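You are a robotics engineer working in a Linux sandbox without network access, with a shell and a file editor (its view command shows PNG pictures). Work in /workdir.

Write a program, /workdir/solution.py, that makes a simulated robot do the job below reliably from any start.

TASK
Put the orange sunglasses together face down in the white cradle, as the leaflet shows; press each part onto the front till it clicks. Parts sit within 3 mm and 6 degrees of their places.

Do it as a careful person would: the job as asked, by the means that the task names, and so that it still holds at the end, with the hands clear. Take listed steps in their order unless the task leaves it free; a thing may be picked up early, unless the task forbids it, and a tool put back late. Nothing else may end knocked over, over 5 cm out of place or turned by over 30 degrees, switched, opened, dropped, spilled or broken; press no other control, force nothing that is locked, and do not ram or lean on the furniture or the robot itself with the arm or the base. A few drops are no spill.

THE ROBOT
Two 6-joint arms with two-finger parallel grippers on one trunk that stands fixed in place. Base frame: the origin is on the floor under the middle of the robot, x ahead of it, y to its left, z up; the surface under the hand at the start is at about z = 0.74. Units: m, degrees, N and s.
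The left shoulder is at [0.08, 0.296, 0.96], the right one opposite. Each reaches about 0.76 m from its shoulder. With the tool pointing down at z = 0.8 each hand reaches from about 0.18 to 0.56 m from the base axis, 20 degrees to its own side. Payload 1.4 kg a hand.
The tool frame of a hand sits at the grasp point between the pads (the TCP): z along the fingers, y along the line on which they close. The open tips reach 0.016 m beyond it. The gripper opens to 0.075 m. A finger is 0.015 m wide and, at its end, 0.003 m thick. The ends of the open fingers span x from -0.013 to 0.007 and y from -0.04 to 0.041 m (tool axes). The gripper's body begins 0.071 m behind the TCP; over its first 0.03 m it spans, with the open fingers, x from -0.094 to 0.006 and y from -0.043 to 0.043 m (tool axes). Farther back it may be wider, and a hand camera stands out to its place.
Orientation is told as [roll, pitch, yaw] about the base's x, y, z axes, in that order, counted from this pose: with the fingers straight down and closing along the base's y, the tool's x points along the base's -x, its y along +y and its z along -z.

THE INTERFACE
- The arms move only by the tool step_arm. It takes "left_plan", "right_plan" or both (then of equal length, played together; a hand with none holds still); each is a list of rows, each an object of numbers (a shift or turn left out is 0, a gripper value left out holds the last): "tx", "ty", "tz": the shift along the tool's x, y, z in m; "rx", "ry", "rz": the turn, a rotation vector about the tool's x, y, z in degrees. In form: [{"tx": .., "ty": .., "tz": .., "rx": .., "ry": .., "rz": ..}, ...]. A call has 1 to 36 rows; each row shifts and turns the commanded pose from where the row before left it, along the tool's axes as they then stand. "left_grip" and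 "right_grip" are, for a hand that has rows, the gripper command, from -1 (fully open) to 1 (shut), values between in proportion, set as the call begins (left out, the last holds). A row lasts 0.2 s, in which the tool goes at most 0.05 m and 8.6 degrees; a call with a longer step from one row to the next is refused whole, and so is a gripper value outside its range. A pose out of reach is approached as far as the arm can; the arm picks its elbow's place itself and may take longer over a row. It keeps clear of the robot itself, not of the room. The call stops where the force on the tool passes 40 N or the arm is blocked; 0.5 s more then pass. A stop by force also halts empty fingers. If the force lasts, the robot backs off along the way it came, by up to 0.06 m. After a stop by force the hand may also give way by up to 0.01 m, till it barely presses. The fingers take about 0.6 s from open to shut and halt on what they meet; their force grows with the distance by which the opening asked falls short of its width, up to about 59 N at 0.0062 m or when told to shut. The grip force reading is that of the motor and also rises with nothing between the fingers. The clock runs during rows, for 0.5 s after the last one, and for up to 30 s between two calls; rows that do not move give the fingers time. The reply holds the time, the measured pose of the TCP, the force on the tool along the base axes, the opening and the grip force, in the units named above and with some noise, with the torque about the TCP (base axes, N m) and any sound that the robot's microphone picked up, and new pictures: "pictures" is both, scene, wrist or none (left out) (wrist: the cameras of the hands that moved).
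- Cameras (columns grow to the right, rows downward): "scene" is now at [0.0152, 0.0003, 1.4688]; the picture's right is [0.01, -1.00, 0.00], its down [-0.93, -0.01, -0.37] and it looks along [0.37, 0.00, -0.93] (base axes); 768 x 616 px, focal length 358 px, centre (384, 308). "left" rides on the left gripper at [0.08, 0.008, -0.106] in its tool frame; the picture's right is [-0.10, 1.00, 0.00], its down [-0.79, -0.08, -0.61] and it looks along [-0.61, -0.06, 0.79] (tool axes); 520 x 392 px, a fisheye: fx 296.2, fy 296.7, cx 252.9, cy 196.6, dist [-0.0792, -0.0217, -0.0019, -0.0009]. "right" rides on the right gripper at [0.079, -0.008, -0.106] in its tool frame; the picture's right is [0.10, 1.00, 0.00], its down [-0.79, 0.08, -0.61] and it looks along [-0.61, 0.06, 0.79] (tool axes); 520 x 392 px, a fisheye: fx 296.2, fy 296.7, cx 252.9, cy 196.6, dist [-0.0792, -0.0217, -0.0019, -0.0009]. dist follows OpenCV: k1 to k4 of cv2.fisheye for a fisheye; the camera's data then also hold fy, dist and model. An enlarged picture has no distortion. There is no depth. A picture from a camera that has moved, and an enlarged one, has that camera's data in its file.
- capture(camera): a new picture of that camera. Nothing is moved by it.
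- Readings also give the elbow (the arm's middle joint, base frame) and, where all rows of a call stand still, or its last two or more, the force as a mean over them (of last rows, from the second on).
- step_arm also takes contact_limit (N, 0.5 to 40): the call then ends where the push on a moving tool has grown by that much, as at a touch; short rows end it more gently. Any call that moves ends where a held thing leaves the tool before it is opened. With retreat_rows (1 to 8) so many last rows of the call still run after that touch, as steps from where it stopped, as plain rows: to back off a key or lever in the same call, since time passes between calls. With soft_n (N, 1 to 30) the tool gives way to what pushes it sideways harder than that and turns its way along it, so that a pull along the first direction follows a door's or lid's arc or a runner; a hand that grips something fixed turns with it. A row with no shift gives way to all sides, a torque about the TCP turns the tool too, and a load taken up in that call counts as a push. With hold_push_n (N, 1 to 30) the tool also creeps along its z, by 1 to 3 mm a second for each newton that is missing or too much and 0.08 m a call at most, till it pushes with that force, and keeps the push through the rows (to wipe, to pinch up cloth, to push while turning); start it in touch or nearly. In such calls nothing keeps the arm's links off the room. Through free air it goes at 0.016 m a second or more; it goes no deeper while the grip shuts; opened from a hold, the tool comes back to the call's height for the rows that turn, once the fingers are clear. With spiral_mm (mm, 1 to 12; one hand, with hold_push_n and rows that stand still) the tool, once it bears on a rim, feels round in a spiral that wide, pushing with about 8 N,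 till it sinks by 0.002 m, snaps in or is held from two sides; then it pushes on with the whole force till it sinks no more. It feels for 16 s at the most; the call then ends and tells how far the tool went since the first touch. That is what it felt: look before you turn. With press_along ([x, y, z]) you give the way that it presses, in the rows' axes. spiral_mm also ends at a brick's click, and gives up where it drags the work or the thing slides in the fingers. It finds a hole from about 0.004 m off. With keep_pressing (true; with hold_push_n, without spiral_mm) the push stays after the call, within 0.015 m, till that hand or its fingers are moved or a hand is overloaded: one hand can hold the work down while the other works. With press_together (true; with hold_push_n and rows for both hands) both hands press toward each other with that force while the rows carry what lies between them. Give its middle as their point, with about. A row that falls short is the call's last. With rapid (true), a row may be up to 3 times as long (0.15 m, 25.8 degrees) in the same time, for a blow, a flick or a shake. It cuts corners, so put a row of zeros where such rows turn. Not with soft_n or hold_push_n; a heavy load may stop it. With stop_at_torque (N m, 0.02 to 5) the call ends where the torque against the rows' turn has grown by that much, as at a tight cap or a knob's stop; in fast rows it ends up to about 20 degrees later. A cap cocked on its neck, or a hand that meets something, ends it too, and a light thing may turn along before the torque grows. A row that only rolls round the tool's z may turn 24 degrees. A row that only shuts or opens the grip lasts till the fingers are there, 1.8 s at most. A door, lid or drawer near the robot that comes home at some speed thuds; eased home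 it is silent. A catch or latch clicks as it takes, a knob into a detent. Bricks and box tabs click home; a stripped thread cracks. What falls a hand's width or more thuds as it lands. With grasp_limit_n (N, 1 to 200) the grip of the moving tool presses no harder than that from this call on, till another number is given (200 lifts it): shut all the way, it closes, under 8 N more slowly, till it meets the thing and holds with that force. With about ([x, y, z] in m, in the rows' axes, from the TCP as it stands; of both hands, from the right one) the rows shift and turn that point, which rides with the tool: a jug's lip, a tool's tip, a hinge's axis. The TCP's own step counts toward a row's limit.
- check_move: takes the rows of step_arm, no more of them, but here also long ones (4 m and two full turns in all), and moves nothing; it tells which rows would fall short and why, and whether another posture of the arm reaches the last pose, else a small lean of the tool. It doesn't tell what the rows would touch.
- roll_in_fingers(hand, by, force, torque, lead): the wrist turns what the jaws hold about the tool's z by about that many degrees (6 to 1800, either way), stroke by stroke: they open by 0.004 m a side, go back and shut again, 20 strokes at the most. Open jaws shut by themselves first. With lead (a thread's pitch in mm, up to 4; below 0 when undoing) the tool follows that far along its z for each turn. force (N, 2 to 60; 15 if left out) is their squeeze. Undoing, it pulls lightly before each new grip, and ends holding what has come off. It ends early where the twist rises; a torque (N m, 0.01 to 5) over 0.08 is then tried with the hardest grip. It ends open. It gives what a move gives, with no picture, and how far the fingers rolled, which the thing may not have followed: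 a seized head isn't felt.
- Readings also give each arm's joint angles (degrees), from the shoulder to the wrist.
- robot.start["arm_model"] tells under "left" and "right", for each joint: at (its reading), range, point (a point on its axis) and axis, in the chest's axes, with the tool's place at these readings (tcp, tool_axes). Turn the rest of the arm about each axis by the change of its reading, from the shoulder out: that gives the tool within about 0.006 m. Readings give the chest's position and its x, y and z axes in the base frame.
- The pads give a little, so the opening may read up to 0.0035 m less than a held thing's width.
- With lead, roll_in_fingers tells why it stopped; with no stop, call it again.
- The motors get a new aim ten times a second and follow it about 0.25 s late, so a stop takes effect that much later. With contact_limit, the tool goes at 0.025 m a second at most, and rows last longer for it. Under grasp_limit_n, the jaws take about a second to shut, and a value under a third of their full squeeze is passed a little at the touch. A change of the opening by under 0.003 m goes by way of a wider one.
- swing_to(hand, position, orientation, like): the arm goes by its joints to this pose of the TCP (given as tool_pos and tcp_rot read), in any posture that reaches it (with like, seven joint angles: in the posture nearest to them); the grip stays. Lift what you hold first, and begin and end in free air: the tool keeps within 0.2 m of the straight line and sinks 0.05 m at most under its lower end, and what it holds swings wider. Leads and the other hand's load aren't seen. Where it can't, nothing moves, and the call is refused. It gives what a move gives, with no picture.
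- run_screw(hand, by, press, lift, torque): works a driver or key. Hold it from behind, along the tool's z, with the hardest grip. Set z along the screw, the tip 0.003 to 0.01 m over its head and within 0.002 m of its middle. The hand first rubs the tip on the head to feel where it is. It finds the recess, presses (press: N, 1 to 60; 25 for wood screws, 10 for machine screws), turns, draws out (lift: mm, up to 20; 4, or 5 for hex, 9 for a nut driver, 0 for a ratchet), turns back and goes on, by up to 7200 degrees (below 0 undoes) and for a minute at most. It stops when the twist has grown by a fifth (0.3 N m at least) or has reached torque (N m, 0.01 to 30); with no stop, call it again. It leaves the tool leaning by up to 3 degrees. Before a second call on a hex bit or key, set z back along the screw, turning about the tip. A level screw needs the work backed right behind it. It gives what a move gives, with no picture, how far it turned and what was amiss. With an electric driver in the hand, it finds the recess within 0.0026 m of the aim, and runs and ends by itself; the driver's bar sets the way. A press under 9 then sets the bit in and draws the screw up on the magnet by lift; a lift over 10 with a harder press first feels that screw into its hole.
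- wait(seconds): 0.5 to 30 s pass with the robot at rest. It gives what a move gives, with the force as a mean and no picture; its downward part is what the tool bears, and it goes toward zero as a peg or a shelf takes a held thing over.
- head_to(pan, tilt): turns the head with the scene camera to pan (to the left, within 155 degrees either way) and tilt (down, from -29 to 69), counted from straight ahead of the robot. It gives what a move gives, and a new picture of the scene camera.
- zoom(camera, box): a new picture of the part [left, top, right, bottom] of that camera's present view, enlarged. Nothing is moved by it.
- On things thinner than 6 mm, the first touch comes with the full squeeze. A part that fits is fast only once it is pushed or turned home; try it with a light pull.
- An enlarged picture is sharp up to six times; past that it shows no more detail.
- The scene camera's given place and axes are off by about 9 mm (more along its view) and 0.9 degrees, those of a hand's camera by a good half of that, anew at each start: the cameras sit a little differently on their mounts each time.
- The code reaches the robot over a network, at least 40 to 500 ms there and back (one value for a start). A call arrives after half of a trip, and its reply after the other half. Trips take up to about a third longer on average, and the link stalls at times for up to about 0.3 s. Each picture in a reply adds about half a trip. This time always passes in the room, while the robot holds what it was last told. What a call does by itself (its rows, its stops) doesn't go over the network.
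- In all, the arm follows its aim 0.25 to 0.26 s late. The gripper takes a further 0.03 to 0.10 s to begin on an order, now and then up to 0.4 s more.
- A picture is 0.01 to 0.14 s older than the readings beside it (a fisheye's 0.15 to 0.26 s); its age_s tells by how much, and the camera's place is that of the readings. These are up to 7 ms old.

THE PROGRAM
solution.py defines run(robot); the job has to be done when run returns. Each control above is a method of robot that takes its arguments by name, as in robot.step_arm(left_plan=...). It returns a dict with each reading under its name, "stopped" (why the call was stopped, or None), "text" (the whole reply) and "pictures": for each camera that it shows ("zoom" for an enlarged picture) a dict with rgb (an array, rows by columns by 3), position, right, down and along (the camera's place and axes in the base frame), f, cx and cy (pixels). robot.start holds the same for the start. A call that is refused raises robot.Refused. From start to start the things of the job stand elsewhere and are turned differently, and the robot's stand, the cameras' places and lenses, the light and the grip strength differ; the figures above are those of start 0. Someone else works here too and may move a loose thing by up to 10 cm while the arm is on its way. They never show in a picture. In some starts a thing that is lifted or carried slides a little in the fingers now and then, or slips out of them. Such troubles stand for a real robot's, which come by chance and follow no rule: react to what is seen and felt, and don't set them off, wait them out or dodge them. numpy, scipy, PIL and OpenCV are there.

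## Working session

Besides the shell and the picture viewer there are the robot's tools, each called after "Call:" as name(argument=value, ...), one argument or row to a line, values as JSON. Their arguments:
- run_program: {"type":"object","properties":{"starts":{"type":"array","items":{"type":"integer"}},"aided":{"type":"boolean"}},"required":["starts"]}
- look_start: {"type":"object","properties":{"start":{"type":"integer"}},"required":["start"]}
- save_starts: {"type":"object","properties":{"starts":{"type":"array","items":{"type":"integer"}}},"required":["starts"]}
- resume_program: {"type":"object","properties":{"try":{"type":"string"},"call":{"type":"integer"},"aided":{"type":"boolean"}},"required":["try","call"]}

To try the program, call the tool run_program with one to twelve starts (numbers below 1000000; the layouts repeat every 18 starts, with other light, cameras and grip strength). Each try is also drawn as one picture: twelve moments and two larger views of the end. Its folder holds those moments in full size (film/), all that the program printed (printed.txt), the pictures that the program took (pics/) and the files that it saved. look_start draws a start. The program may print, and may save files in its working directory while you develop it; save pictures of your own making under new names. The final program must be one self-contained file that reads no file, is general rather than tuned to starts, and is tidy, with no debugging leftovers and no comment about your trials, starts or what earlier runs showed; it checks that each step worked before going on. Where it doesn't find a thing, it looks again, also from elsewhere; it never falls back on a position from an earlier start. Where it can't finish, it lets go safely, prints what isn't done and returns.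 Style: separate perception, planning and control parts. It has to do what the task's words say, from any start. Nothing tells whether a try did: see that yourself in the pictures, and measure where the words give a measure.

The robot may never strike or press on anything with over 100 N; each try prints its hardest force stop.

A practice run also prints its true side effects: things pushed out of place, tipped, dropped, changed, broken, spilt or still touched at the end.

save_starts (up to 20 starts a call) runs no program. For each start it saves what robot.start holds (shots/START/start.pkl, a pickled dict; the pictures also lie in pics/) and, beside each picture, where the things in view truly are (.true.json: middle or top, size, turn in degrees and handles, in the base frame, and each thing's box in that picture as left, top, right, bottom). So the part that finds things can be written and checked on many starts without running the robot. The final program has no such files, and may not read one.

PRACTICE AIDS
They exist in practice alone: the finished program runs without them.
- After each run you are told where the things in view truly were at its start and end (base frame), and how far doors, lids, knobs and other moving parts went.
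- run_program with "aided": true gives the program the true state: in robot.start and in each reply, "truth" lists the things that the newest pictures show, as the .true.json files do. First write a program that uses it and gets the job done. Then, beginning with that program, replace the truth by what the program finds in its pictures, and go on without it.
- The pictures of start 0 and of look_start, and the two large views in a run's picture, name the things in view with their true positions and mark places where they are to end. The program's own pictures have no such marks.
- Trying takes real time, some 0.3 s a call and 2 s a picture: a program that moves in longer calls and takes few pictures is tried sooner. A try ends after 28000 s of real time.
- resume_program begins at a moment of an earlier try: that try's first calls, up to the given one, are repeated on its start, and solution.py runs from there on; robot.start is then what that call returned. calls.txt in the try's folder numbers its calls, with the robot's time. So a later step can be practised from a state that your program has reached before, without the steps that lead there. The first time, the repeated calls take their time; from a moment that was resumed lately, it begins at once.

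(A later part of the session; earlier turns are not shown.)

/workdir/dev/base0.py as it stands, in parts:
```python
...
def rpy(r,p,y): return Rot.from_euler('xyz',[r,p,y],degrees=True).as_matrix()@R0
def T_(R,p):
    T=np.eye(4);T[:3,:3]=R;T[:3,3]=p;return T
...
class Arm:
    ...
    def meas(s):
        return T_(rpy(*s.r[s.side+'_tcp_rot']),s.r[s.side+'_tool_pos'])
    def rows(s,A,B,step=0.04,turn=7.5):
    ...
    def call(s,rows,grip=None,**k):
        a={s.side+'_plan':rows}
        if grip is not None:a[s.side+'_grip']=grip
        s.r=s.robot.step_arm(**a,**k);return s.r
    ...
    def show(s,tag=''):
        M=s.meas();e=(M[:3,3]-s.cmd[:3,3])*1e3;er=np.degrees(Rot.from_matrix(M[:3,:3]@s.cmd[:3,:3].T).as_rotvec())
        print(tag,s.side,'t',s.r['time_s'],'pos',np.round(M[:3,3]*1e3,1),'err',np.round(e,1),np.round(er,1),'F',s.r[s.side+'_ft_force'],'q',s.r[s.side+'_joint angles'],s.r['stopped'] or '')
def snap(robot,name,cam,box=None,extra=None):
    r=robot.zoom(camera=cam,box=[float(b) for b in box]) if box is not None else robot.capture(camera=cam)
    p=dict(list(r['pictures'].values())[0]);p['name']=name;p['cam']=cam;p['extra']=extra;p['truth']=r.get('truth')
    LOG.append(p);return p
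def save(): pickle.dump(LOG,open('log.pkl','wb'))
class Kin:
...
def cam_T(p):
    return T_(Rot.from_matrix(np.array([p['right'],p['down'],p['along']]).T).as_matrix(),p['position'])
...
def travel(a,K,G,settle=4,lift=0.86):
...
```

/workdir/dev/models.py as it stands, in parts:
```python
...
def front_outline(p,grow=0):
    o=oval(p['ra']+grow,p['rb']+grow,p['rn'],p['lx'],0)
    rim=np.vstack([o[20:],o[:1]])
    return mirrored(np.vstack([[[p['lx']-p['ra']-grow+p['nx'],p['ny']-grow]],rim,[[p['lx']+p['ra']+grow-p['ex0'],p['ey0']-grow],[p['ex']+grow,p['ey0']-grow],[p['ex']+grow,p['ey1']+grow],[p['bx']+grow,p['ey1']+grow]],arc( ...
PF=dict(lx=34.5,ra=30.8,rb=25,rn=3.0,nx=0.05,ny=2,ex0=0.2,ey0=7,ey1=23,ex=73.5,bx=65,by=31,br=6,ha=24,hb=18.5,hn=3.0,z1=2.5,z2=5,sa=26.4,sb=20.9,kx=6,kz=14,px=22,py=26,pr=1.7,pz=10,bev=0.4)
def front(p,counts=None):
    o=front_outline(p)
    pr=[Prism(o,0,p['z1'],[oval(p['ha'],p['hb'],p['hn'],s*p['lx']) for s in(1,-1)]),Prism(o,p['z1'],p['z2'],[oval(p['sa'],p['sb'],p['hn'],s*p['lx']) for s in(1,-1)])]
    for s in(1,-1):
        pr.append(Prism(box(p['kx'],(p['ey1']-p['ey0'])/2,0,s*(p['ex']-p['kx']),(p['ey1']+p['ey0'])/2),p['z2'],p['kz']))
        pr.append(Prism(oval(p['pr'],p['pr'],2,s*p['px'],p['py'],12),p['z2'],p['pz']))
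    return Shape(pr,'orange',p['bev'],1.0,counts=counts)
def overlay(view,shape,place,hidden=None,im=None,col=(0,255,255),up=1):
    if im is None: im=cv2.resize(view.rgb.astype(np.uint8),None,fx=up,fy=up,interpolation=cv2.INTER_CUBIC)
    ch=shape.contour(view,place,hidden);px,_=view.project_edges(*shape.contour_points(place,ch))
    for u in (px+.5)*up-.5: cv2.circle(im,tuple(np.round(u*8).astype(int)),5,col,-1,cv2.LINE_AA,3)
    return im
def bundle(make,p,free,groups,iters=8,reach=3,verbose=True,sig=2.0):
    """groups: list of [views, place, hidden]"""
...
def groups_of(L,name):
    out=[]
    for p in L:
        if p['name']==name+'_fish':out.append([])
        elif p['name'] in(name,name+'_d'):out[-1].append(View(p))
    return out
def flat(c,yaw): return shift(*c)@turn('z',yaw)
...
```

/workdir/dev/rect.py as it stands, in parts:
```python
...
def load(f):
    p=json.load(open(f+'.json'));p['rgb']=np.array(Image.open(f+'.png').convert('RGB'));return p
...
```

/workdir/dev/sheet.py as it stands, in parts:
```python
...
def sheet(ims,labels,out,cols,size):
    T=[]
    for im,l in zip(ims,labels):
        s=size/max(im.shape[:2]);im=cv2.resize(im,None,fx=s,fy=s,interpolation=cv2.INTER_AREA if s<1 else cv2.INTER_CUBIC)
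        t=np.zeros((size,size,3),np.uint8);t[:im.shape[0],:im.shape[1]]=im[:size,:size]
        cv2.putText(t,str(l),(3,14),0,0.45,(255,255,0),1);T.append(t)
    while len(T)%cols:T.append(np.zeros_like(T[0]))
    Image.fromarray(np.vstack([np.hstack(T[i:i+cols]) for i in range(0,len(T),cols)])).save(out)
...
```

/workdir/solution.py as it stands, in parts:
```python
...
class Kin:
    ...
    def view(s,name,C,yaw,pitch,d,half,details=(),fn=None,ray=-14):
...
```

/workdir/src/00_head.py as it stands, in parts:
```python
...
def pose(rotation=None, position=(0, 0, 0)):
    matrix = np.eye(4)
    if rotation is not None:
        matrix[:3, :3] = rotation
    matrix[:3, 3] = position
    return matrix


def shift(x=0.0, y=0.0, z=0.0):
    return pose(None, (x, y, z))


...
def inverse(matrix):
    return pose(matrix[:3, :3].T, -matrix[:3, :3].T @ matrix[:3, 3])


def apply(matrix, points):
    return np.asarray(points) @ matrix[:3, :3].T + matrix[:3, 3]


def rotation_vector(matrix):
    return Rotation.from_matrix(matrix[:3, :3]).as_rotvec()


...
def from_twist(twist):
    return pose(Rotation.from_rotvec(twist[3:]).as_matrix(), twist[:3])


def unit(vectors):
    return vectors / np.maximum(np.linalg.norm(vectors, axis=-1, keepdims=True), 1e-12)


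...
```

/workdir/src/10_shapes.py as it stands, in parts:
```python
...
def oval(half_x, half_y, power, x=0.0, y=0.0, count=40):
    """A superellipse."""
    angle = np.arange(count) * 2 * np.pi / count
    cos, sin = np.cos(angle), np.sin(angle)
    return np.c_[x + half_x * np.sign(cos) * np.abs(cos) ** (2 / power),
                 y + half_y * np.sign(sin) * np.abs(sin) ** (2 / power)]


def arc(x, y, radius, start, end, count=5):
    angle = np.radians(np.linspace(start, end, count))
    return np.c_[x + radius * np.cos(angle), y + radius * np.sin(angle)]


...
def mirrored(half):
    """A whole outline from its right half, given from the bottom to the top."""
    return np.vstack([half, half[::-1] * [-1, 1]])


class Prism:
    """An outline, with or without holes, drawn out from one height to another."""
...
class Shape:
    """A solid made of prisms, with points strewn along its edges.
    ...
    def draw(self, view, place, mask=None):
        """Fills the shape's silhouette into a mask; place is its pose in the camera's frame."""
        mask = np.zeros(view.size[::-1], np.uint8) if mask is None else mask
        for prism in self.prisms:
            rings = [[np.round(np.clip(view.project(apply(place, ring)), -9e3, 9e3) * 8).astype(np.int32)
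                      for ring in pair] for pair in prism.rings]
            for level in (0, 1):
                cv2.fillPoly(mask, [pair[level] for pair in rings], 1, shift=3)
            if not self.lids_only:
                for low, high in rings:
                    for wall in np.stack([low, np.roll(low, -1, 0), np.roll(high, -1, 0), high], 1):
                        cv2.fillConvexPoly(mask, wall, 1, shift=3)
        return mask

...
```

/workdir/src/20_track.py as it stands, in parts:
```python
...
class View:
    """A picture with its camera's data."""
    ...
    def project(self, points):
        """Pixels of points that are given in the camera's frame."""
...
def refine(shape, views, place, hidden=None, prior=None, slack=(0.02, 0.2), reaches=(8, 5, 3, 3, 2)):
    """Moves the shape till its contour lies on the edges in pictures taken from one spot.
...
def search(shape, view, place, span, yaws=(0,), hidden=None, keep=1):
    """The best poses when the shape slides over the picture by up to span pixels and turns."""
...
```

View /workdir/pics/t1.png

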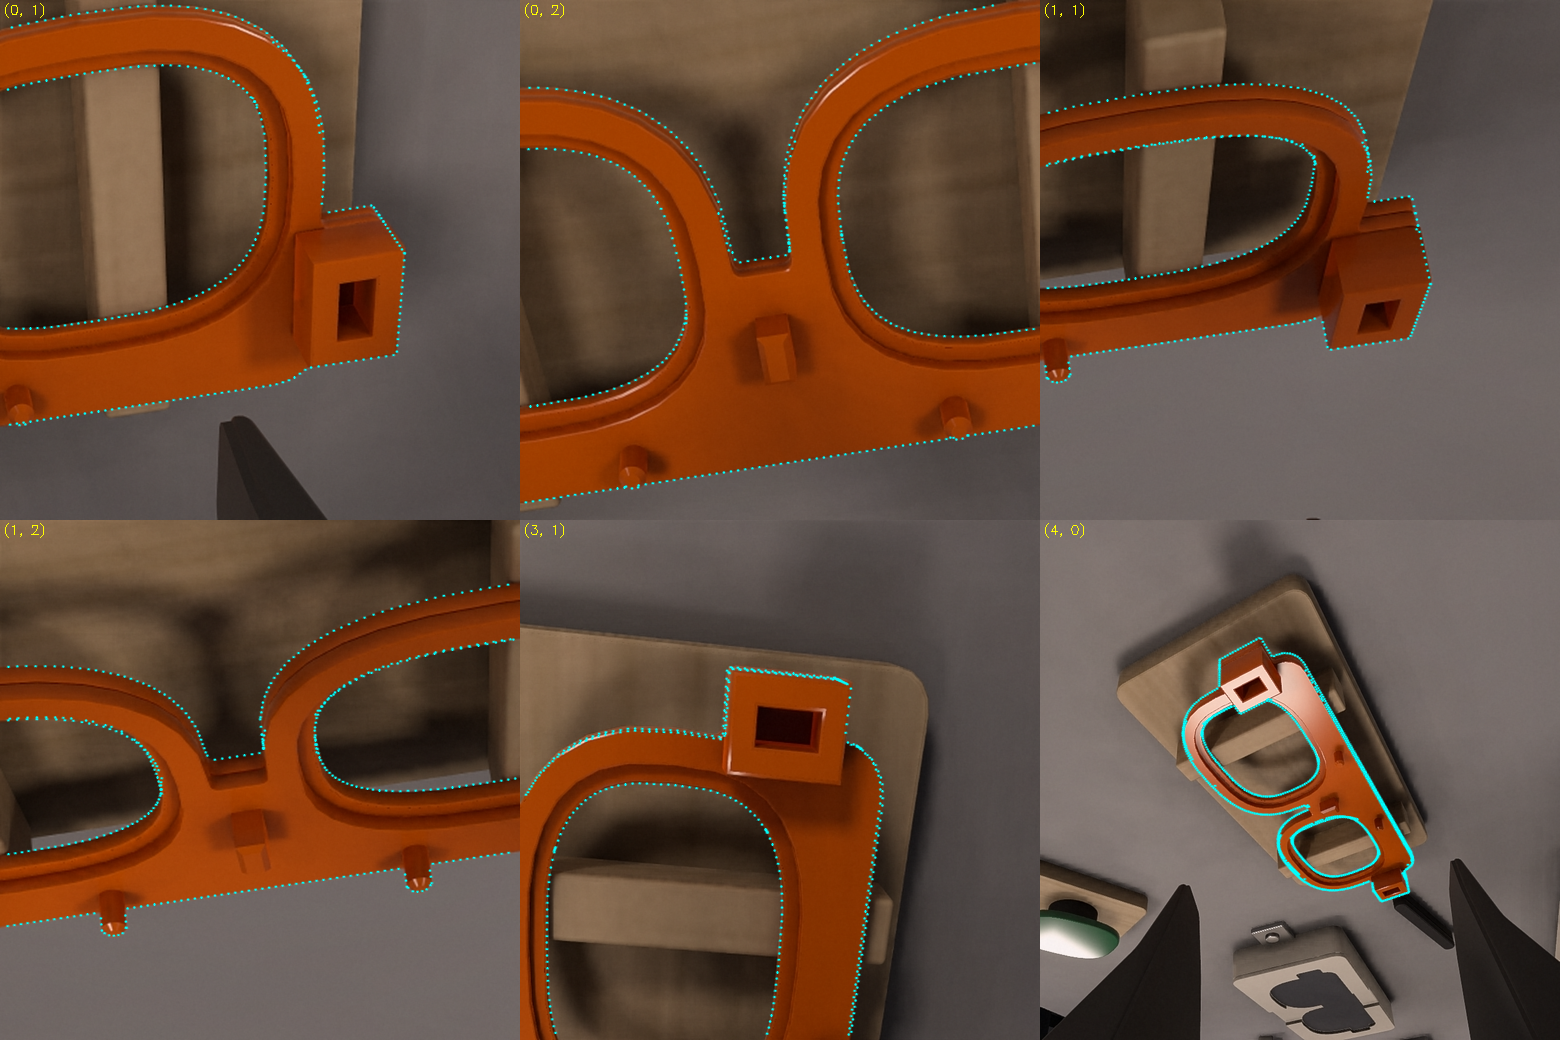

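```bash
cd /workdir; cat >> dev/models.py <<'E'
def rect_view(view,place,cx,cy,z,w,s=20,grid=2):
    X,Y=np.meshgrid(cx+(np.arange(w*s)+.5)/s-w/2,cy+w/2-(np.arange(w*s)+.5)/s)
    px=view.project(apply(place,np.stack([X,Y,0*X+z],-1)*MM)).astype('f4')
    im=np.clip(cv2.remap(view.rgb,px,None,cv2.INTER_CUBIC)*1.3,0,255).astype(np.uint8);o=im.copy()
    for k in range(-w//2,w//2+1):
        if k%grid==0:
            a=int((k+w/2)*s);cv2.line(o,(a,0),(a,w*s),(0,255,255),1);cv2.line(o,(0,a),(w*s,a),(0,255,255),1)
            if k%(2*grid)==0: cv2.putText(im,str(cx+k),(a+2,w*s-4),0,.4,(255,255,255),1);cv2.putText(im,str(cy-k),(2,a-2),0,.4,(255,255,255),1)
    return cv2.addWeighted(im,.85,o,.15,0)
PC=dict(g=0.8,cx=88,cy0=-37,cy1=46,cr=8,slot=18,h=3.0,bev=0.3)
def cradle(p,counts=None):
    F=dict(PF,**pickle.load(open('/workdir/dev/front.pkl','rb'))[0])
    o=front_outline(F,p['g']);half=o[:len(o)//2]
    inner=half[half[:,0]>19]
    k=np.flatnonzero(half[:,0]>19)[0];a,b=half[k-1],half[k];first=a+(b-a)*(p['slot']-a[0])/(b[0]-a[0])
    wall=np.vstack([[[p['slot'],p['cy0']]],arc(p['cx']-p['cr'],p['cy0']+p['cr'],p['cr'],-90,0),arc(p['cx']-p['cr'],p['cy1']-p['cr'],p['cr'],0,90),[[p['slot'],p['cy1']],[p['slot'],inner[-1,1]]],inner[::-1],[first]])
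    return Shape([Prism(wall,0,p['h']),Prism(wall[::-1]*[-1,1],0,p['h'])],'white',0,1.0,True,counts)
PL=dict(a=26,b=20.5,n=3.0,h=4,bev=0.7)
def lens(p,counts=None): return Shape([Prism(oval(p['a'],p['b'],p['n']),0,p['h'])],'green',p['bev'],1.0,counts=counts)
PB=dict(a=42.5,b=4.5,r=4.4,h=12,bev=0.7)
def bar(p,counts=None): return Shape([Prism(box(p['a'],p['b'],p['r']),0,p['h'])],'black',p['bev'],1.0,counts=counts)
PP=dict(a=6.2,y0=-7.5,y1=7.5,r=1.5,h=13,lz=7,fx=8.5,fy=-18.5,lr=1.9,sx=4.3,sy=-5,bev=0.5)
def pad_top(p):
    A=np.array([p['sx'],p['sy']]);B=np.array([p['fx'],p['fy']]);d=unit(B-A);n=np.array([-d[1],d[0]]);ang=np.degrees(np.arctan2(d[1],d[0]))
    i=A-n*p['lr'];i=i+d*(p['y0']-i[1])/d[1];o=A+n*p['lr'];o=o+d*(p['a']-o[0])/d[0]
    return mirrored(np.vstack([[i],arc(*B,p['lr'],ang-90,ang+90,7),[o],arc(p['a']-p['r'],p['y1']-p['r'],p['r'],0,90)]))
def pad(p,counts=None,lid=False):
    pr=[Prism(pad_top(p),p['lz'],p['h'])]
    if not lid: pr.append(Prism(box(p['a'],(p['y1']-p['y0'])/2,p['r'],0,(p['y1']+p['y0'])/2),0,p['lz']))
    return Shape(pr,'white',0 if lid else p['bev'],0.6,lid,counts)
E
cat > dev/fit2.py <<'E'
exec(open('/workdir/dev/models.py').read())
L=pickle.load(open('/workdir/runs/006_start0/log.pkl','rb'));L5=pickle.load(open('/workdir/runs/005_start0/log.pkl','rb'))
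p,pl=pickle.load(open('/workdir/dev/front.pkl','rb'));V=groups_of(L,'front')
ims=[rect_view(V[3][1],pl[3],-67.5,15,14.2,20),rect_view(V[3][2],pl[3],0,12,5.1,20),rect_view(V[0][2],pl[0],0,12,5.1,20),rect_view(V[3][2],pl[3],-14,0,5.1,20)]
def go(name,make,P,W,free,L,sel,err,skip=(),span=60):
    S=make(P);G=[]
    for i,vs in enumerate(groups_of(L,name)):
        if i in skip:continue
        guess=inverse(from_twist(np.r_[0,0,0,np.radians(err)])@pose(vs[0].camera[:3,:3]))@shift(*-vs[0].camera[:3,3])@W
        pl=search(S,vs[0],guess,span,(-6,-3,0,3,6))[0]
        f=refine(S,vs[:1],pl,reaches=(12,8,8,5,3),slack=(.02,.03));f=refine(S,vs,f.place,reaches=(8,5,5,3));print(name,round(f.support,2),f.count)
        G.append([vs,f.place,None])
    p=bundle(make,P,free,G,5,5);p=bundle(make,p,free,G,5,3)
    for g in G:
        C=W@inverse(g[1]);E=g[0][0].camera;print('cam err mm',np.round((C-E)[:3,3]*1e3,1),'deg',np.round(np.degrees(rotation_vector(C@inverse(E))),1))
    S=make(p);ims.extend(overlay(G[a][0][b],S,G[a][1]) for a,b in sel)
    pickle.dump((p,[g[1] for g in G]),open(f'/workdir/dev/{name}.pkl','wb'))
e=[2.3,-2.5,-2.5]
go('cradle',cradle,PC,flat([.455,.05,.76],-90),['g','cx','cy0','cy1','cr','slot'],L,[(0,1),(2,0)],e)
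go('lens',lens,PL,flat([.371,.242,.764],-62),['b','n','h','bev'],L,[(0,0),(3,0)],e,span=150)
go('bar',bar,PB,flat([.561,.12,.74],107),['b','r','h','bev'],L,[(0,0),(1,0)],e,span=150)
go('pad',lambda p,c=None:pad(p,c,True),PP,flat([.365,-.057,.74],61)@shift(0,.0065,0),['a','y0','r','fx','fy','lr','sx'],L5,[(1,0),(2,0)],[0,0,0],(4,),span=200)
sheet(ims,range(len(ims)),'/workdir/pics/t1.png',4,400)
E
time python3 dev/fit2.py
```

```text
cradle 0.89 985
cradle 0.95 901
cradle 0.68 487
cradle 0.82 505
cradle 0.67 459
median |res| [0.13, 0.16, 0.1, 0.3, 0.09]
g=1.08(0.04) cx=87.92(0.07) cy0=-39.78(0.06) cy1=46.02(0.05) cr=7.85(0.09) slot=18.09(0.03)
median |res| [0.13, 0.15, 0.1, 0.29, 0.08]
g=1.09(0.05) cx=87.90(0.07) cy0=-39.78(0.06) cy1=46.02(0.06) cr=7.87(0.09) slot=18.10(0.03)
cam err mm [-14.4   1.7  -2.3] deg [ 1.2 -3.  -3.2]
cam err mm [-12.6   0.9  -1.9] deg [ 1.8 -2.7 -1.7]
cam err mm [ 0.7 -4.6  6. ] deg [ 0.4 -3.8 -3.2]
cam err mm [  6.9 -11.9   6.3] deg [ 0.9 -3.7 -3.2]
cam err mm [-18.5  -4.2  -1. ] deg [ 0.8 -2.5 -3.1]
lens 0.7 117
lens 0.85 142
lens 0.76 128
lens 0.73 123
median |res| [0.33, 0.13, 0.23, 0.26]
b=19.48(0.14) n=2.76(0.01) h=4.13(0.90) bev=0.57(0.47)
median |res| [0.3, 0.16, 0.2, 0.21]
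b=19.77(0.21) n=2.77(0.01) h=4.27(0.94) bev=0.70(0.49)
cam err mm [-4.  14.5  5.5] deg [-1.4  0.7 -4.2]
cam err mm [-9.6  3.   6.8] deg [ 1.1 -0.5 -2.4]
cam err mm [-7.  14.6 -6.1] deg [-2.9 -7.2 -3.3]
cam err mm [ 3.5  8.8 -2.1] deg [ 2.  -4.9 -1.9]
bar 1.0 210
bar 1.0 209
bar 1.0 210
bar 0.92 193
median |res| [0.06, 0.13, 0.04, 0.2]
b=4.51(0.06) r=4.39(0.17) h=11.90(0.38) bev=0.69(0.39)
median |res| [0.06, 0.11, 0.03, 0.21]
b=4.51(0.06) r=4.42(0.18) h=11.90(0.39) bev=0.71(0.39)
cam err mm [-13.3  -0.9   0.6] deg [ 2.1 -2.2 -2.4]
cam err mm [ 0.5 -3.4 13.1] deg [ 3.4 -3.9 -2.9]
cam err mm [-12.1   1.6  -2.1] deg [ 2.8 -3.3 -1.1]
cam err mm [ 4.9  7.3 18.5] deg [ 4.3 -4.1 -2.1]
pad 0.72 87
pad 0.98 98
pad 0.93 100
pad 0.99 144
median |res| [0.38, 0.12, 0.16, 0.26]
a=6.42(0.41) y0=-7.48(0.94) r=1.87(0.15) fx=8.68(0.56) fy=-18.37(1.62) lr=2.05(0.13) sx=4.58(0.08)
median |res| [0.38, 0.11, 0.15, 0.22]
a=6.45(0.41) y0=-7.45(0.94) r=1.89(0.16) fx=8.73(0.56) fy=-18.38(1.62) lr=2.06(0.13) sx=4.61(0.09)
cam err mm [  3.  -14.9   2.9] deg [ 2.1  1.8 -1.9]
cam err mm [ 4.2 -8.5 -2. ] deg [ 0.6  1.1 -2.6]
cam err mm [ 1.2 -8.9 -5.5] deg [ 1.3  1.2 -2.3]
cam err mm [  2.8 -14.4   2.1] deg [ 1.3  2.3 -0.8]
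real	0m6.850s
user	0m5.386s
sys	0m1.685s
```

View /workdir/pics/t1.png

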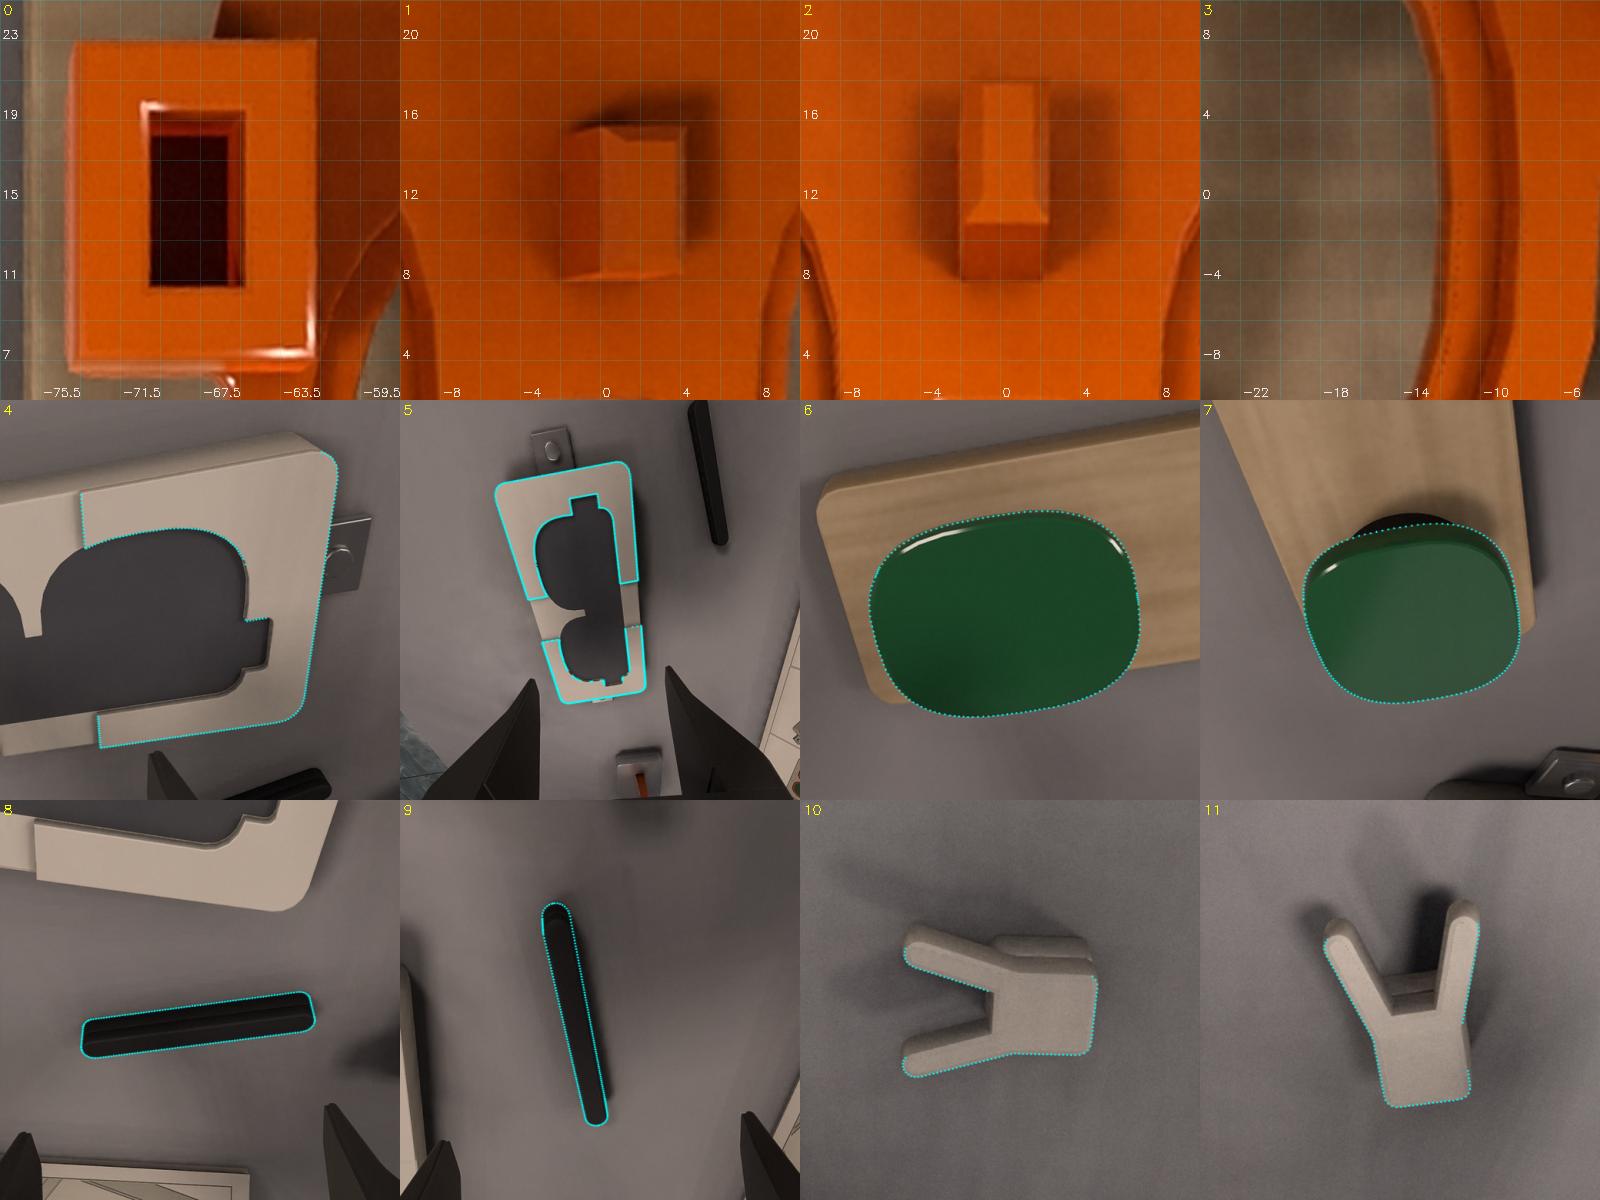

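```bash
cd /workdir; python3 - <<'E'
s=open('src/10_shapes.py').read()
s=s.replace("            for level in (0, 1):\n","            for level in (1,) if self.lids_only else (0, 1):\n")
s=s.replace('''def arc(''','''def grown(outline, by):
    """A smooth outline moved outward by a distance."""
    along = unit(np.roll(outline, -1, 0) - np.roll(outline, 1, 0))
    return outline + by * along[:, ::-1] * [1, -1]


def arc(''',1)
open('src/10_shapes.py','w').write(s)
E
cat dev/base0.py - > solution.py <<'E'
def run(robot):
    L=Arm(robot,'left');K=Kin(robot.start,'left')
    C=np.array([0.455,0.05,0.765])
    def pic(tag):
        robot.wait(seconds=0.5)
        p=snap(robot,tag,'left',[100,30,420,271],extra=dict(cmd=L.cmd.copy(),r={k:v for k,v in L.r.items() if k.startswith('left')}))
    def mv(d,still=2,n=1):
        T=L.cmd.copy();T[:3,3]+=np.array(d)*1e-3
        L.call(L.rows(L.cmd,T,np.linalg.norm(d)*1e-3/n+1e-9)+[{}]*still);L.cmd=T
    travel(L,K,T_(rpy(0,0,0),C+[0,0,0.12]));pic('top')
    T=T_(rpy(0,0,0),C+[0,0,0.04]);L.call(L.rows(L.cmd,T));L.cmd=T
    snap(robot,'fast0','left',[100,30,420,271],extra=dict(cmd=L.cmd.copy(),r={k:v for k,v in L.r.items() if k.startswith('left')}))
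    pic('fast1')
    L.call([{}]*3);pic('still')
    L.call([{}]*10);pic('still10')
    for ax in range(3):
        for d in [2,2,2,-2,-2,-2]:
            mv(np.eye(3)[ax]*d);pic('xyz'[ax]+str(d))
    for k in range(3):
        mv([0,0,10],0,1);mv([0,0,-10],2,3);pic('updown')
    for k in range(3):
        mv([1,0,10],0,1);mv([0,0,-10],2,3);pic('updown x1')
    for k in range(3):
        mv([0,1,10],0,1);mv([0,0,-10],2,3);pic('updown y1')
    for k in range(4):
        L.call([{}]*10);pic('still10')
    save()
E
cat > dev/an1.py <<'E'
exec(open('/workdir/dev/models.py').read())
L=pickle.load(open(sys.argv[1],'rb'))
S=cradle(dict(PC,g=1.09,cx=87.9,cy0=-39.8,cy1=46.0,cr=7.9,slot=18.1));W=flat([.455,.05,.76],-90)
R0=np.diag([-1.,1,-1])
X=pose(Rotation.from_matrix(np.array([[-0.0965,-0.7863,-0.6102],[0.9953,-0.0762,-0.0593],[0.0002,-0.6131,0.79]])).as_matrix(),[.0799,.0073,-.1055])
np.set_printoptions(precision=1,suppress=True,linewidth=200,formatter={'float':lambda x:f'{x:6.1f}'})
for p in L:
    v=View(p);guess=inverse(from_twist(np.r_[0,0,0,np.radians([1,-3,-3])])@pose(v.camera[:3,:3]))@shift(*-v.camera[:3,3])@W
    f=refine(S,[v],search(S,v,guess,60,(-4,0,4))[0],reaches=(12,8,8,5,3,3,2),slack=(.02,.05))
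    true=W@inverse(f.place)@inverse(X);read=v.camera@inverse(X);cmd=p['extra']['cmd']
    d=lambda A,B:np.r_[(A-B)[:3,3]*1e3,np.degrees(rotation_vector(A@inverse(B)))]
    print(f"{p['name']:10s} {f.support:.2f} read-cmd",d(read,cmd),'true-read',d(true,read),'true-cmd',d(true,cmd)[:3])
E
```

```text
(no output)
```

Call:
run_program(
  starts=[0],
  aided=true,
)

```text
start 0: the program crashed; ended at 0 s after 0 calls; force stops 0; side effects: none; picture: runs/007_start0/film.png
truly, at the start (base frame, m): frame front middle [0.533, 0.283, 0.771], turned -83.0 degrees; sun lens middle [0.328, 0.321, 0.766], turned -62.0 degrees; sun lens middle [0.371, 0.242, 0.766], turned -62.0 degrees; nose pad middle [0.365, -0.057, 0.746], turned 61.0 degrees; brow bar middle [0.561, 0.12, 0.746], turned 107.0 degrees; temple arm middle [0.478, -0.18, 0.82], turned -94.0 degrees; temple arm middle [0.474, -0.24, 0.82], turned -94.0 degrees; lens holder middle [0.349, 0.281, 0.752], turned -62.0 degrees; frame rest middle [0.53, 0.283, 0.752], turned -83.0 degrees; temple holder middle [0.485, -0.21, 0.75], turned -94.0 degrees
truly, at the end (base frame, m): frame front middle [0.533, 0.283, 0.771], turned -83.0 degrees; sun lens middle [0.328, 0.321, 0.766], turned -62.0 degrees; sun lens middle [0.371, 0.242, 0.766], turned -62.0 degrees; nose pad middle [0.365, -0.057, 0.746], turned 61.0 degrees; brow bar middle [0.561, 0.12, 0.746], turned 107.0 degrees; temple arm middle [0.478, -0.18, 0.82], turned -94.0 degrees; temple arm middle [0.474, -0.24, 0.82], turned -94.0 degrees; lens holder middle [0.349, 0.281, 0.752], turned -62.0 degrees; frame rest middle [0.53, 0.283, 0.752], turned -83.0 degrees; temple holder middle [0.485, -0.21, 0.75], turned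 -94.0 degrees
Traceback (most recent call last):
  File "solution.py", line 89, in run
    travel(L,K,T_(rpy(0,0,0),C+[0,0,0.12]));pic('top')
    ~~~~~~^^^^^^^^^^^^^^^^^^^^^^^^^^^^^^^^^
  File "solution.py", line 73, in travel
    n=max(2,int(np.ceil(max(np.abs(q1-q0).max()/6,np.linalg.norm(G[:3,3]-a.cmd[:3,3])/0.03))))
                                   ~~^~~
TypeError: unsupported operand type(s) for -: 'NoneType' and 'float'
```

```bash
cd /workdir; python3 dev/an1.py runs/007_start0/log.pkl
```

```text
Traceback (most recent call last):
  File "/workdir/dev/an1.py", line 2, in <module>
    L=pickle.load(open(sys.argv[1],'rb'))
                  ~~~~^^^^^^^^^^^^^^^^^^
FileNotFoundError: [Errno 2] No such file or directory: 'runs/007_start0/log.pkl'
```

```bash
cd /workdir; sed -i 's/C+\[0,0,0.12\]/C+[0,0,0.10]/' solution.py
```

```text
(no output)
```

Call:
run_program(
  starts=[0],
  aided=true,
)

```text
start 0: the program ran to its end; ended at 105 s after 115 calls; force stops 0; side effects: none; picture: runs/008_start0/film.png
truly, at the start (base frame, m): frame front middle [0.533, 0.283, 0.771], turned -83.0 degrees; sun lens middle [0.328, 0.321, 0.766], turned -62.0 degrees; sun lens middle [0.371, 0.242, 0.766], turned -62.0 degrees; nose pad middle [0.365, -0.057, 0.746], turned 61.0 degrees; brow bar middle [0.561, 0.12, 0.746], turned 107.0 degrees; temple arm middle [0.478, -0.18, 0.82], turned -94.0 degrees; temple arm middle [0.474, -0.24, 0.82], turned -94.0 degrees; lens holder middle [0.349, 0.281, 0.752], turned -62.0 degrees; frame rest middle [0.53, 0.283, 0.752], turned -83.0 degrees; temple holder middle [0.485, -0.21, 0.75], turned -94.0 degrees
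truly, at the end (base frame, m): frame front middle [0.533, 0.283, 0.771], turned -83.0 degrees; sun lens middle [0.328, 0.321, 0.766], turned -62.0 degrees; sun lens middle [0.371, 0.242, 0.766], turned -62.0 degrees; nose pad middle [0.365, -0.057, 0.746], turned 61.0 degrees; brow bar middle [0.561, 0.12, 0.746], turned 107.0 degrees; temple arm middle [0.478, -0.18, 0.82], turned -94.0 degrees; temple arm middle [0.474, -0.24, 0.82], turned -94.0 degrees; frame rest middle [0.53, 0.283, 0.752], turned -83.0 degrees; lens holder middle [0.349, 0.281, 0.752], turned -62.0 degrees; temple holder middle [0.485, -0.21, 0.75], turned -94.0 degrees; leaflet middle [0.752, -0.045, 0.873], turned -89.0 degrees
```

```bash
cd /workdir; python3 dev/an1.py runs/008_start0/log.pkl
```

```text
top        1.00 read-cmd [  -0.9    0.4    1.6    0.2    0.2   -0.3] true-read [  -9.1    0.4    1.8    1.3   -3.0   -3.1] true-cmd [ -10.0    0.8    3.4]
fast0      0.88 read-cmd [  -1.2   -0.1    2.9    0.3    0.3   -0.3] true-read [ -10.6    1.8    3.7    1.6   -2.3   -3.2] true-cmd [ -11.7    1.8    6.6]
fast1      0.89 read-cmd [  -0.3   -0.4    2.5    0.2    0.2   -0.3] true-read [  -8.5    0.3    2.1    1.3   -2.9   -3.1] true-cmd [  -8.8   -0.1    4.6]
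still      0.88 read-cmd [  -0.3   -0.4    2.4    0.2    0.2   -0.3] true-read [  -8.4    0.3    2.1    1.3   -2.9   -3.1] true-cmd [  -8.7   -0.1    4.5]
still10    0.88 read-cmd [  -0.3   -0.4    2.3    0.2    0.2   -0.3] true-read [  -8.4    0.3    1.9    1.3   -2.9   -3.1] true-cmd [  -8.7   -0.1    4.2]
x2         0.88 read-cmd [   0.6   -0.6    1.9    0.1   -0.1   -0.1] true-read [  -9.1   -0.8    1.9    1.3   -2.9   -3.2] true-cmd [  -8.5   -1.4    3.8]
x2         0.90 read-cmd [   1.3   -1.3    1.6   -0.1   -0.4   -0.1] true-read [  -9.2   -1.3    2.0    1.3   -2.9   -3.3] true-cmd [  -7.9   -2.6    3.6]
x2         0.90 read-cmd [   1.6   -1.8    1.3   -0.1   -0.4    0.0] true-read [  -9.4   -1.3    1.8    1.3   -3.0   -3.3] true-cmd [  -7.8   -3.1    3.2]
x-2        0.88 read-cmd [  -0.1   -0.1   -1.0    0.3    0.2   -0.0] true-read [  -9.1   -0.9    1.2    1.3   -2.8   -3.3] true-cmd [  -9.2   -1.0    0.1]
x-2        0.87 read-cmd [  -1.1    0.7   -2.3    0.5    0.7   -0.1] true-read [  -8.8   -0.1    0.7    1.4   -2.8   -3.2] true-cmd [  -9.9    0.7   -1.6]
x-2        0.86 read-cmd [  -1.3    1.0   -2.0    0.5    0.7   -0.2] true-read [  -8.4    0.7    0.9    1.4   -2.7   -3.1] true-cmd [  -9.6    1.7   -1.1]
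y2         0.86 read-cmd [  -1.5    1.0   -2.2    0.5    0.7   -0.0] true-read [  -9.3   -0.5    0.7    1.3   -2.8   -3.3] true-cmd [ -10.8    0.4   -1.5]
y2         0.86 read-cmd [  -2.0    0.5   -2.1    0.5    0.7    0.1] true-read [  -9.6   -0.9    0.7    1.4   -2.7   -3.3] true-cmd [ -11.5   -0.3   -1.4]
y2         0.87 read-cmd [  -1.5    0.0   -1.6    0.5    0.6    0.3] true-read [  -9.4   -0.9    0.8    1.4   -2.7   -3.3] true-cmd [ -10.9   -0.8   -0.8]
y-2        0.87 read-cmd [  -1.4    0.9   -1.4    0.4    0.5    0.2] true-read [  -8.9   -0.0    1.1    1.3   -2.7   -3.2] true-cmd [ -10.4    0.9   -0.2]
y-2        0.89 read-cmd [   0.4    0.1    0.2    0.1    0.1    0.0] true-read [  -8.0    1.1    1.9    1.3   -2.9   -3.0] true-cmd [  -7.6    1.2    2.1]
y-2        0.89 read-cmd [   1.6   -0.0    1.6   -0.1   -0.3   -0.1] true-read [  -7.7    0.8    2.0    1.3   -2.9   -3.0] true-cmd [  -6.1    0.8    3.6]
z2         0.90 read-cmd [   1.6   -0.2   -0.1   -0.1   -0.4   -0.2] true-read [  -7.7    0.9    1.7    1.3   -2.9   -3.0] true-cmd [  -6.0    0.7    1.6]
z2         0.90 read-cmd [   1.7   -0.6   -0.1   -0.1   -0.3   -0.2] true-read [  -7.7    1.1    1.5    1.3   -2.9   -2.9] true-cmd [  -6.0    0.5    1.3]
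z2         0.89 read-cmd [   1.5    0.1   -1.5   -0.0   -0.2   -0.1] true-read [  -8.1    0.7    1.2    1.4   -2.9   -3.0] true-cmd [  -6.6    0.8   -0.3]
z-2        0.90 read-cmd [   1.3   -0.1    0.4   -0.0   -0.2   -0.2] true-read [  -8.0    0.9    1.3    1.3   -2.8   -3.0] true-cmd [  -6.7    0.8    1.7]
z-2        0.89 read-cmd [  -0.4    0.5    0.6    0.1    0.1   -0.2] true-read [  -7.9    1.1    1.7    1.4   -2.8   -3.0] true-cmd [  -8.3    1.6    2.4]
z-2        0.89 read-cmd [  -0.3    0.3    2.2    0.1    0.1   -0.2] true-read [  -7.9    1.1    2.0    1.3   -2.9   -3.0] true-cmd [  -8.2    1.4    4.2]
updown     0.89 read-cmd [  -0.4    0.6    2.2    0.2    0.1   -0.2] true-read [  -7.9    0.8    1.7    1.3   -2.9   -3.0] true-cmd [  -8.3    1.4    3.8]
updown     0.89 read-cmd [   0.6    0.3    3.2    0.1   -0.1   -0.1] true-read [  -8.0    0.5    2.1    1.3   -2.9   -3.1] true-cmd [  -7.4    0.7    5.3]
updown     0.89 read-cmd [  -0.1    0.2    3.0    0.1    0.0   -0.2] true-read [  -7.8    0.7    1.9    1.3   -2.9   -3.0] true-cmd [  -7.9    0.9    4.9]
updown x1  0.90 read-cmd [  -0.0   -0.1    3.4    0.1   -0.1   -0.1] true-read [  -7.9    0.5    2.2    1.3   -2.9   -3.1] true-cmd [  -8.0    0.4    5.6]
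updown x1  0.89 read-cmd [  -0.0    0.3    3.7    0.1   -0.0   -0.1] true-read [  -8.5   -0.2    1.9    1.3   -2.9   -3.1] true-cmd [  -8.5    0.1    5.5]
updown x1  0.90 read-cmd [   0.1    0.3    4.1    0.1   -0.1    0.0] true-read [  -8.8   -0.7    2.3    1.3   -2.9   -3.2] true-cmd [  -8.7   -0.3    6.4]
updown y1  0.89 read-cmd [  -1.2    0.4    2.2    0.2    0.1    0.0] true-read [  -9.1   -0.8    1.7    1.3   -2.9   -3.2] true-cmd [ -10.2   -0.4    3.9]
updown y1  0.89 read-cmd [  -0.2    0.1    2.6    0.2    0.1    0.1] true-read [  -9.3   -1.1    1.6    1.3   -2.9   -3.3] true-cmd [  -9.5   -1.1    4.2]
updown y1  0.89 read-cmd [  -1.1    0.0    2.1    0.2    0.1    0.2] true-read [  -9.1   -1.0    1.7    1.3   -2.8   -3.2] true-cmd [ -10.2   -1.0    3.8]
still10    0.89 read-cmd [  -1.1    0.2    2.0    0.2    0.1    0.2] true-read [  -9.1   -1.0    1.7    1.3   -2.8   -3.2] true-cmd [ -10.3   -0.8    3.6]
still10    0.89 read-cmd [  -1.3    0.3    1.9    0.2    0.2    0.2] true-read [  -9.0   -0.9    1.6    1.3   -2.8   -3.2] true-cmd [ -10.3   -0.7    3.5]
still10    0.90 read-cmd [  -1.3    0.3    1.7    0.2    0.2    0.2] true-read [  -9.0   -0.8    1.6    1.3   -2.8   -3.2] true-cmd [ -10.3   -0.5    3.4]
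still10    0.89 read-cmd [  -1.3    0.3    1.7    0.2    0.2    0.2] true-read [  -9.0   -0.7    1.6    1.3   -2.8   -3.2] true-cmd [ -10.3   -0.4    3.3]
```

```bash
cd /workdir; cat dev/base0.py - > solution.py <<'E'
def run(robot):
    L=Arm(robot,'left');K=Kin(robot.start,'left');R=Arm(robot,'right')
    for g in(-1,0,0.7,1):
        robot.step_arm(left_plan=[{}]*5,right_plan=[{}]*5,left_grip=g,right_grip=g);r=robot.wait(seconds=0.5)
        for s in('left','right'):
            snap(robot,'own',s,[140,100,370,300],extra=r[s+'_opening'])
    if robot.start['left_tool_pos'][0]!=0.321: return save()
    robot.head_to(pan=0,tilt=55)
    for yaw,pitch,g in[(-80,-70,-0.2),(0,-70,-0.2)]:
        G=T_(Rot.from_euler('z',yaw,degrees=True).as_matrix()@rpy(0,pitch,0),[0.42,0.05,1.1])
        if yaw==0: G=G@T_(Rot.from_euler('z',90,degrees=True).as_matrix(),[0,0,0])
        L.call([{}]*3,grip=g);travel(L,K,G,8);L.show()
        p=snap(robot,'s','scene');c=np.linalg.inv(cam_T(p))@G@[-.01,0,-.03,1];u=c[:2]/c[2]*p['f']+[p['cx'],p['cy']]
        snap(robot,'sz','scene',[u[0]-70,u[1]-56,u[0]+70,u[1]+56],extra=L.meas())
    save()
E
```

```text
(no output)
```

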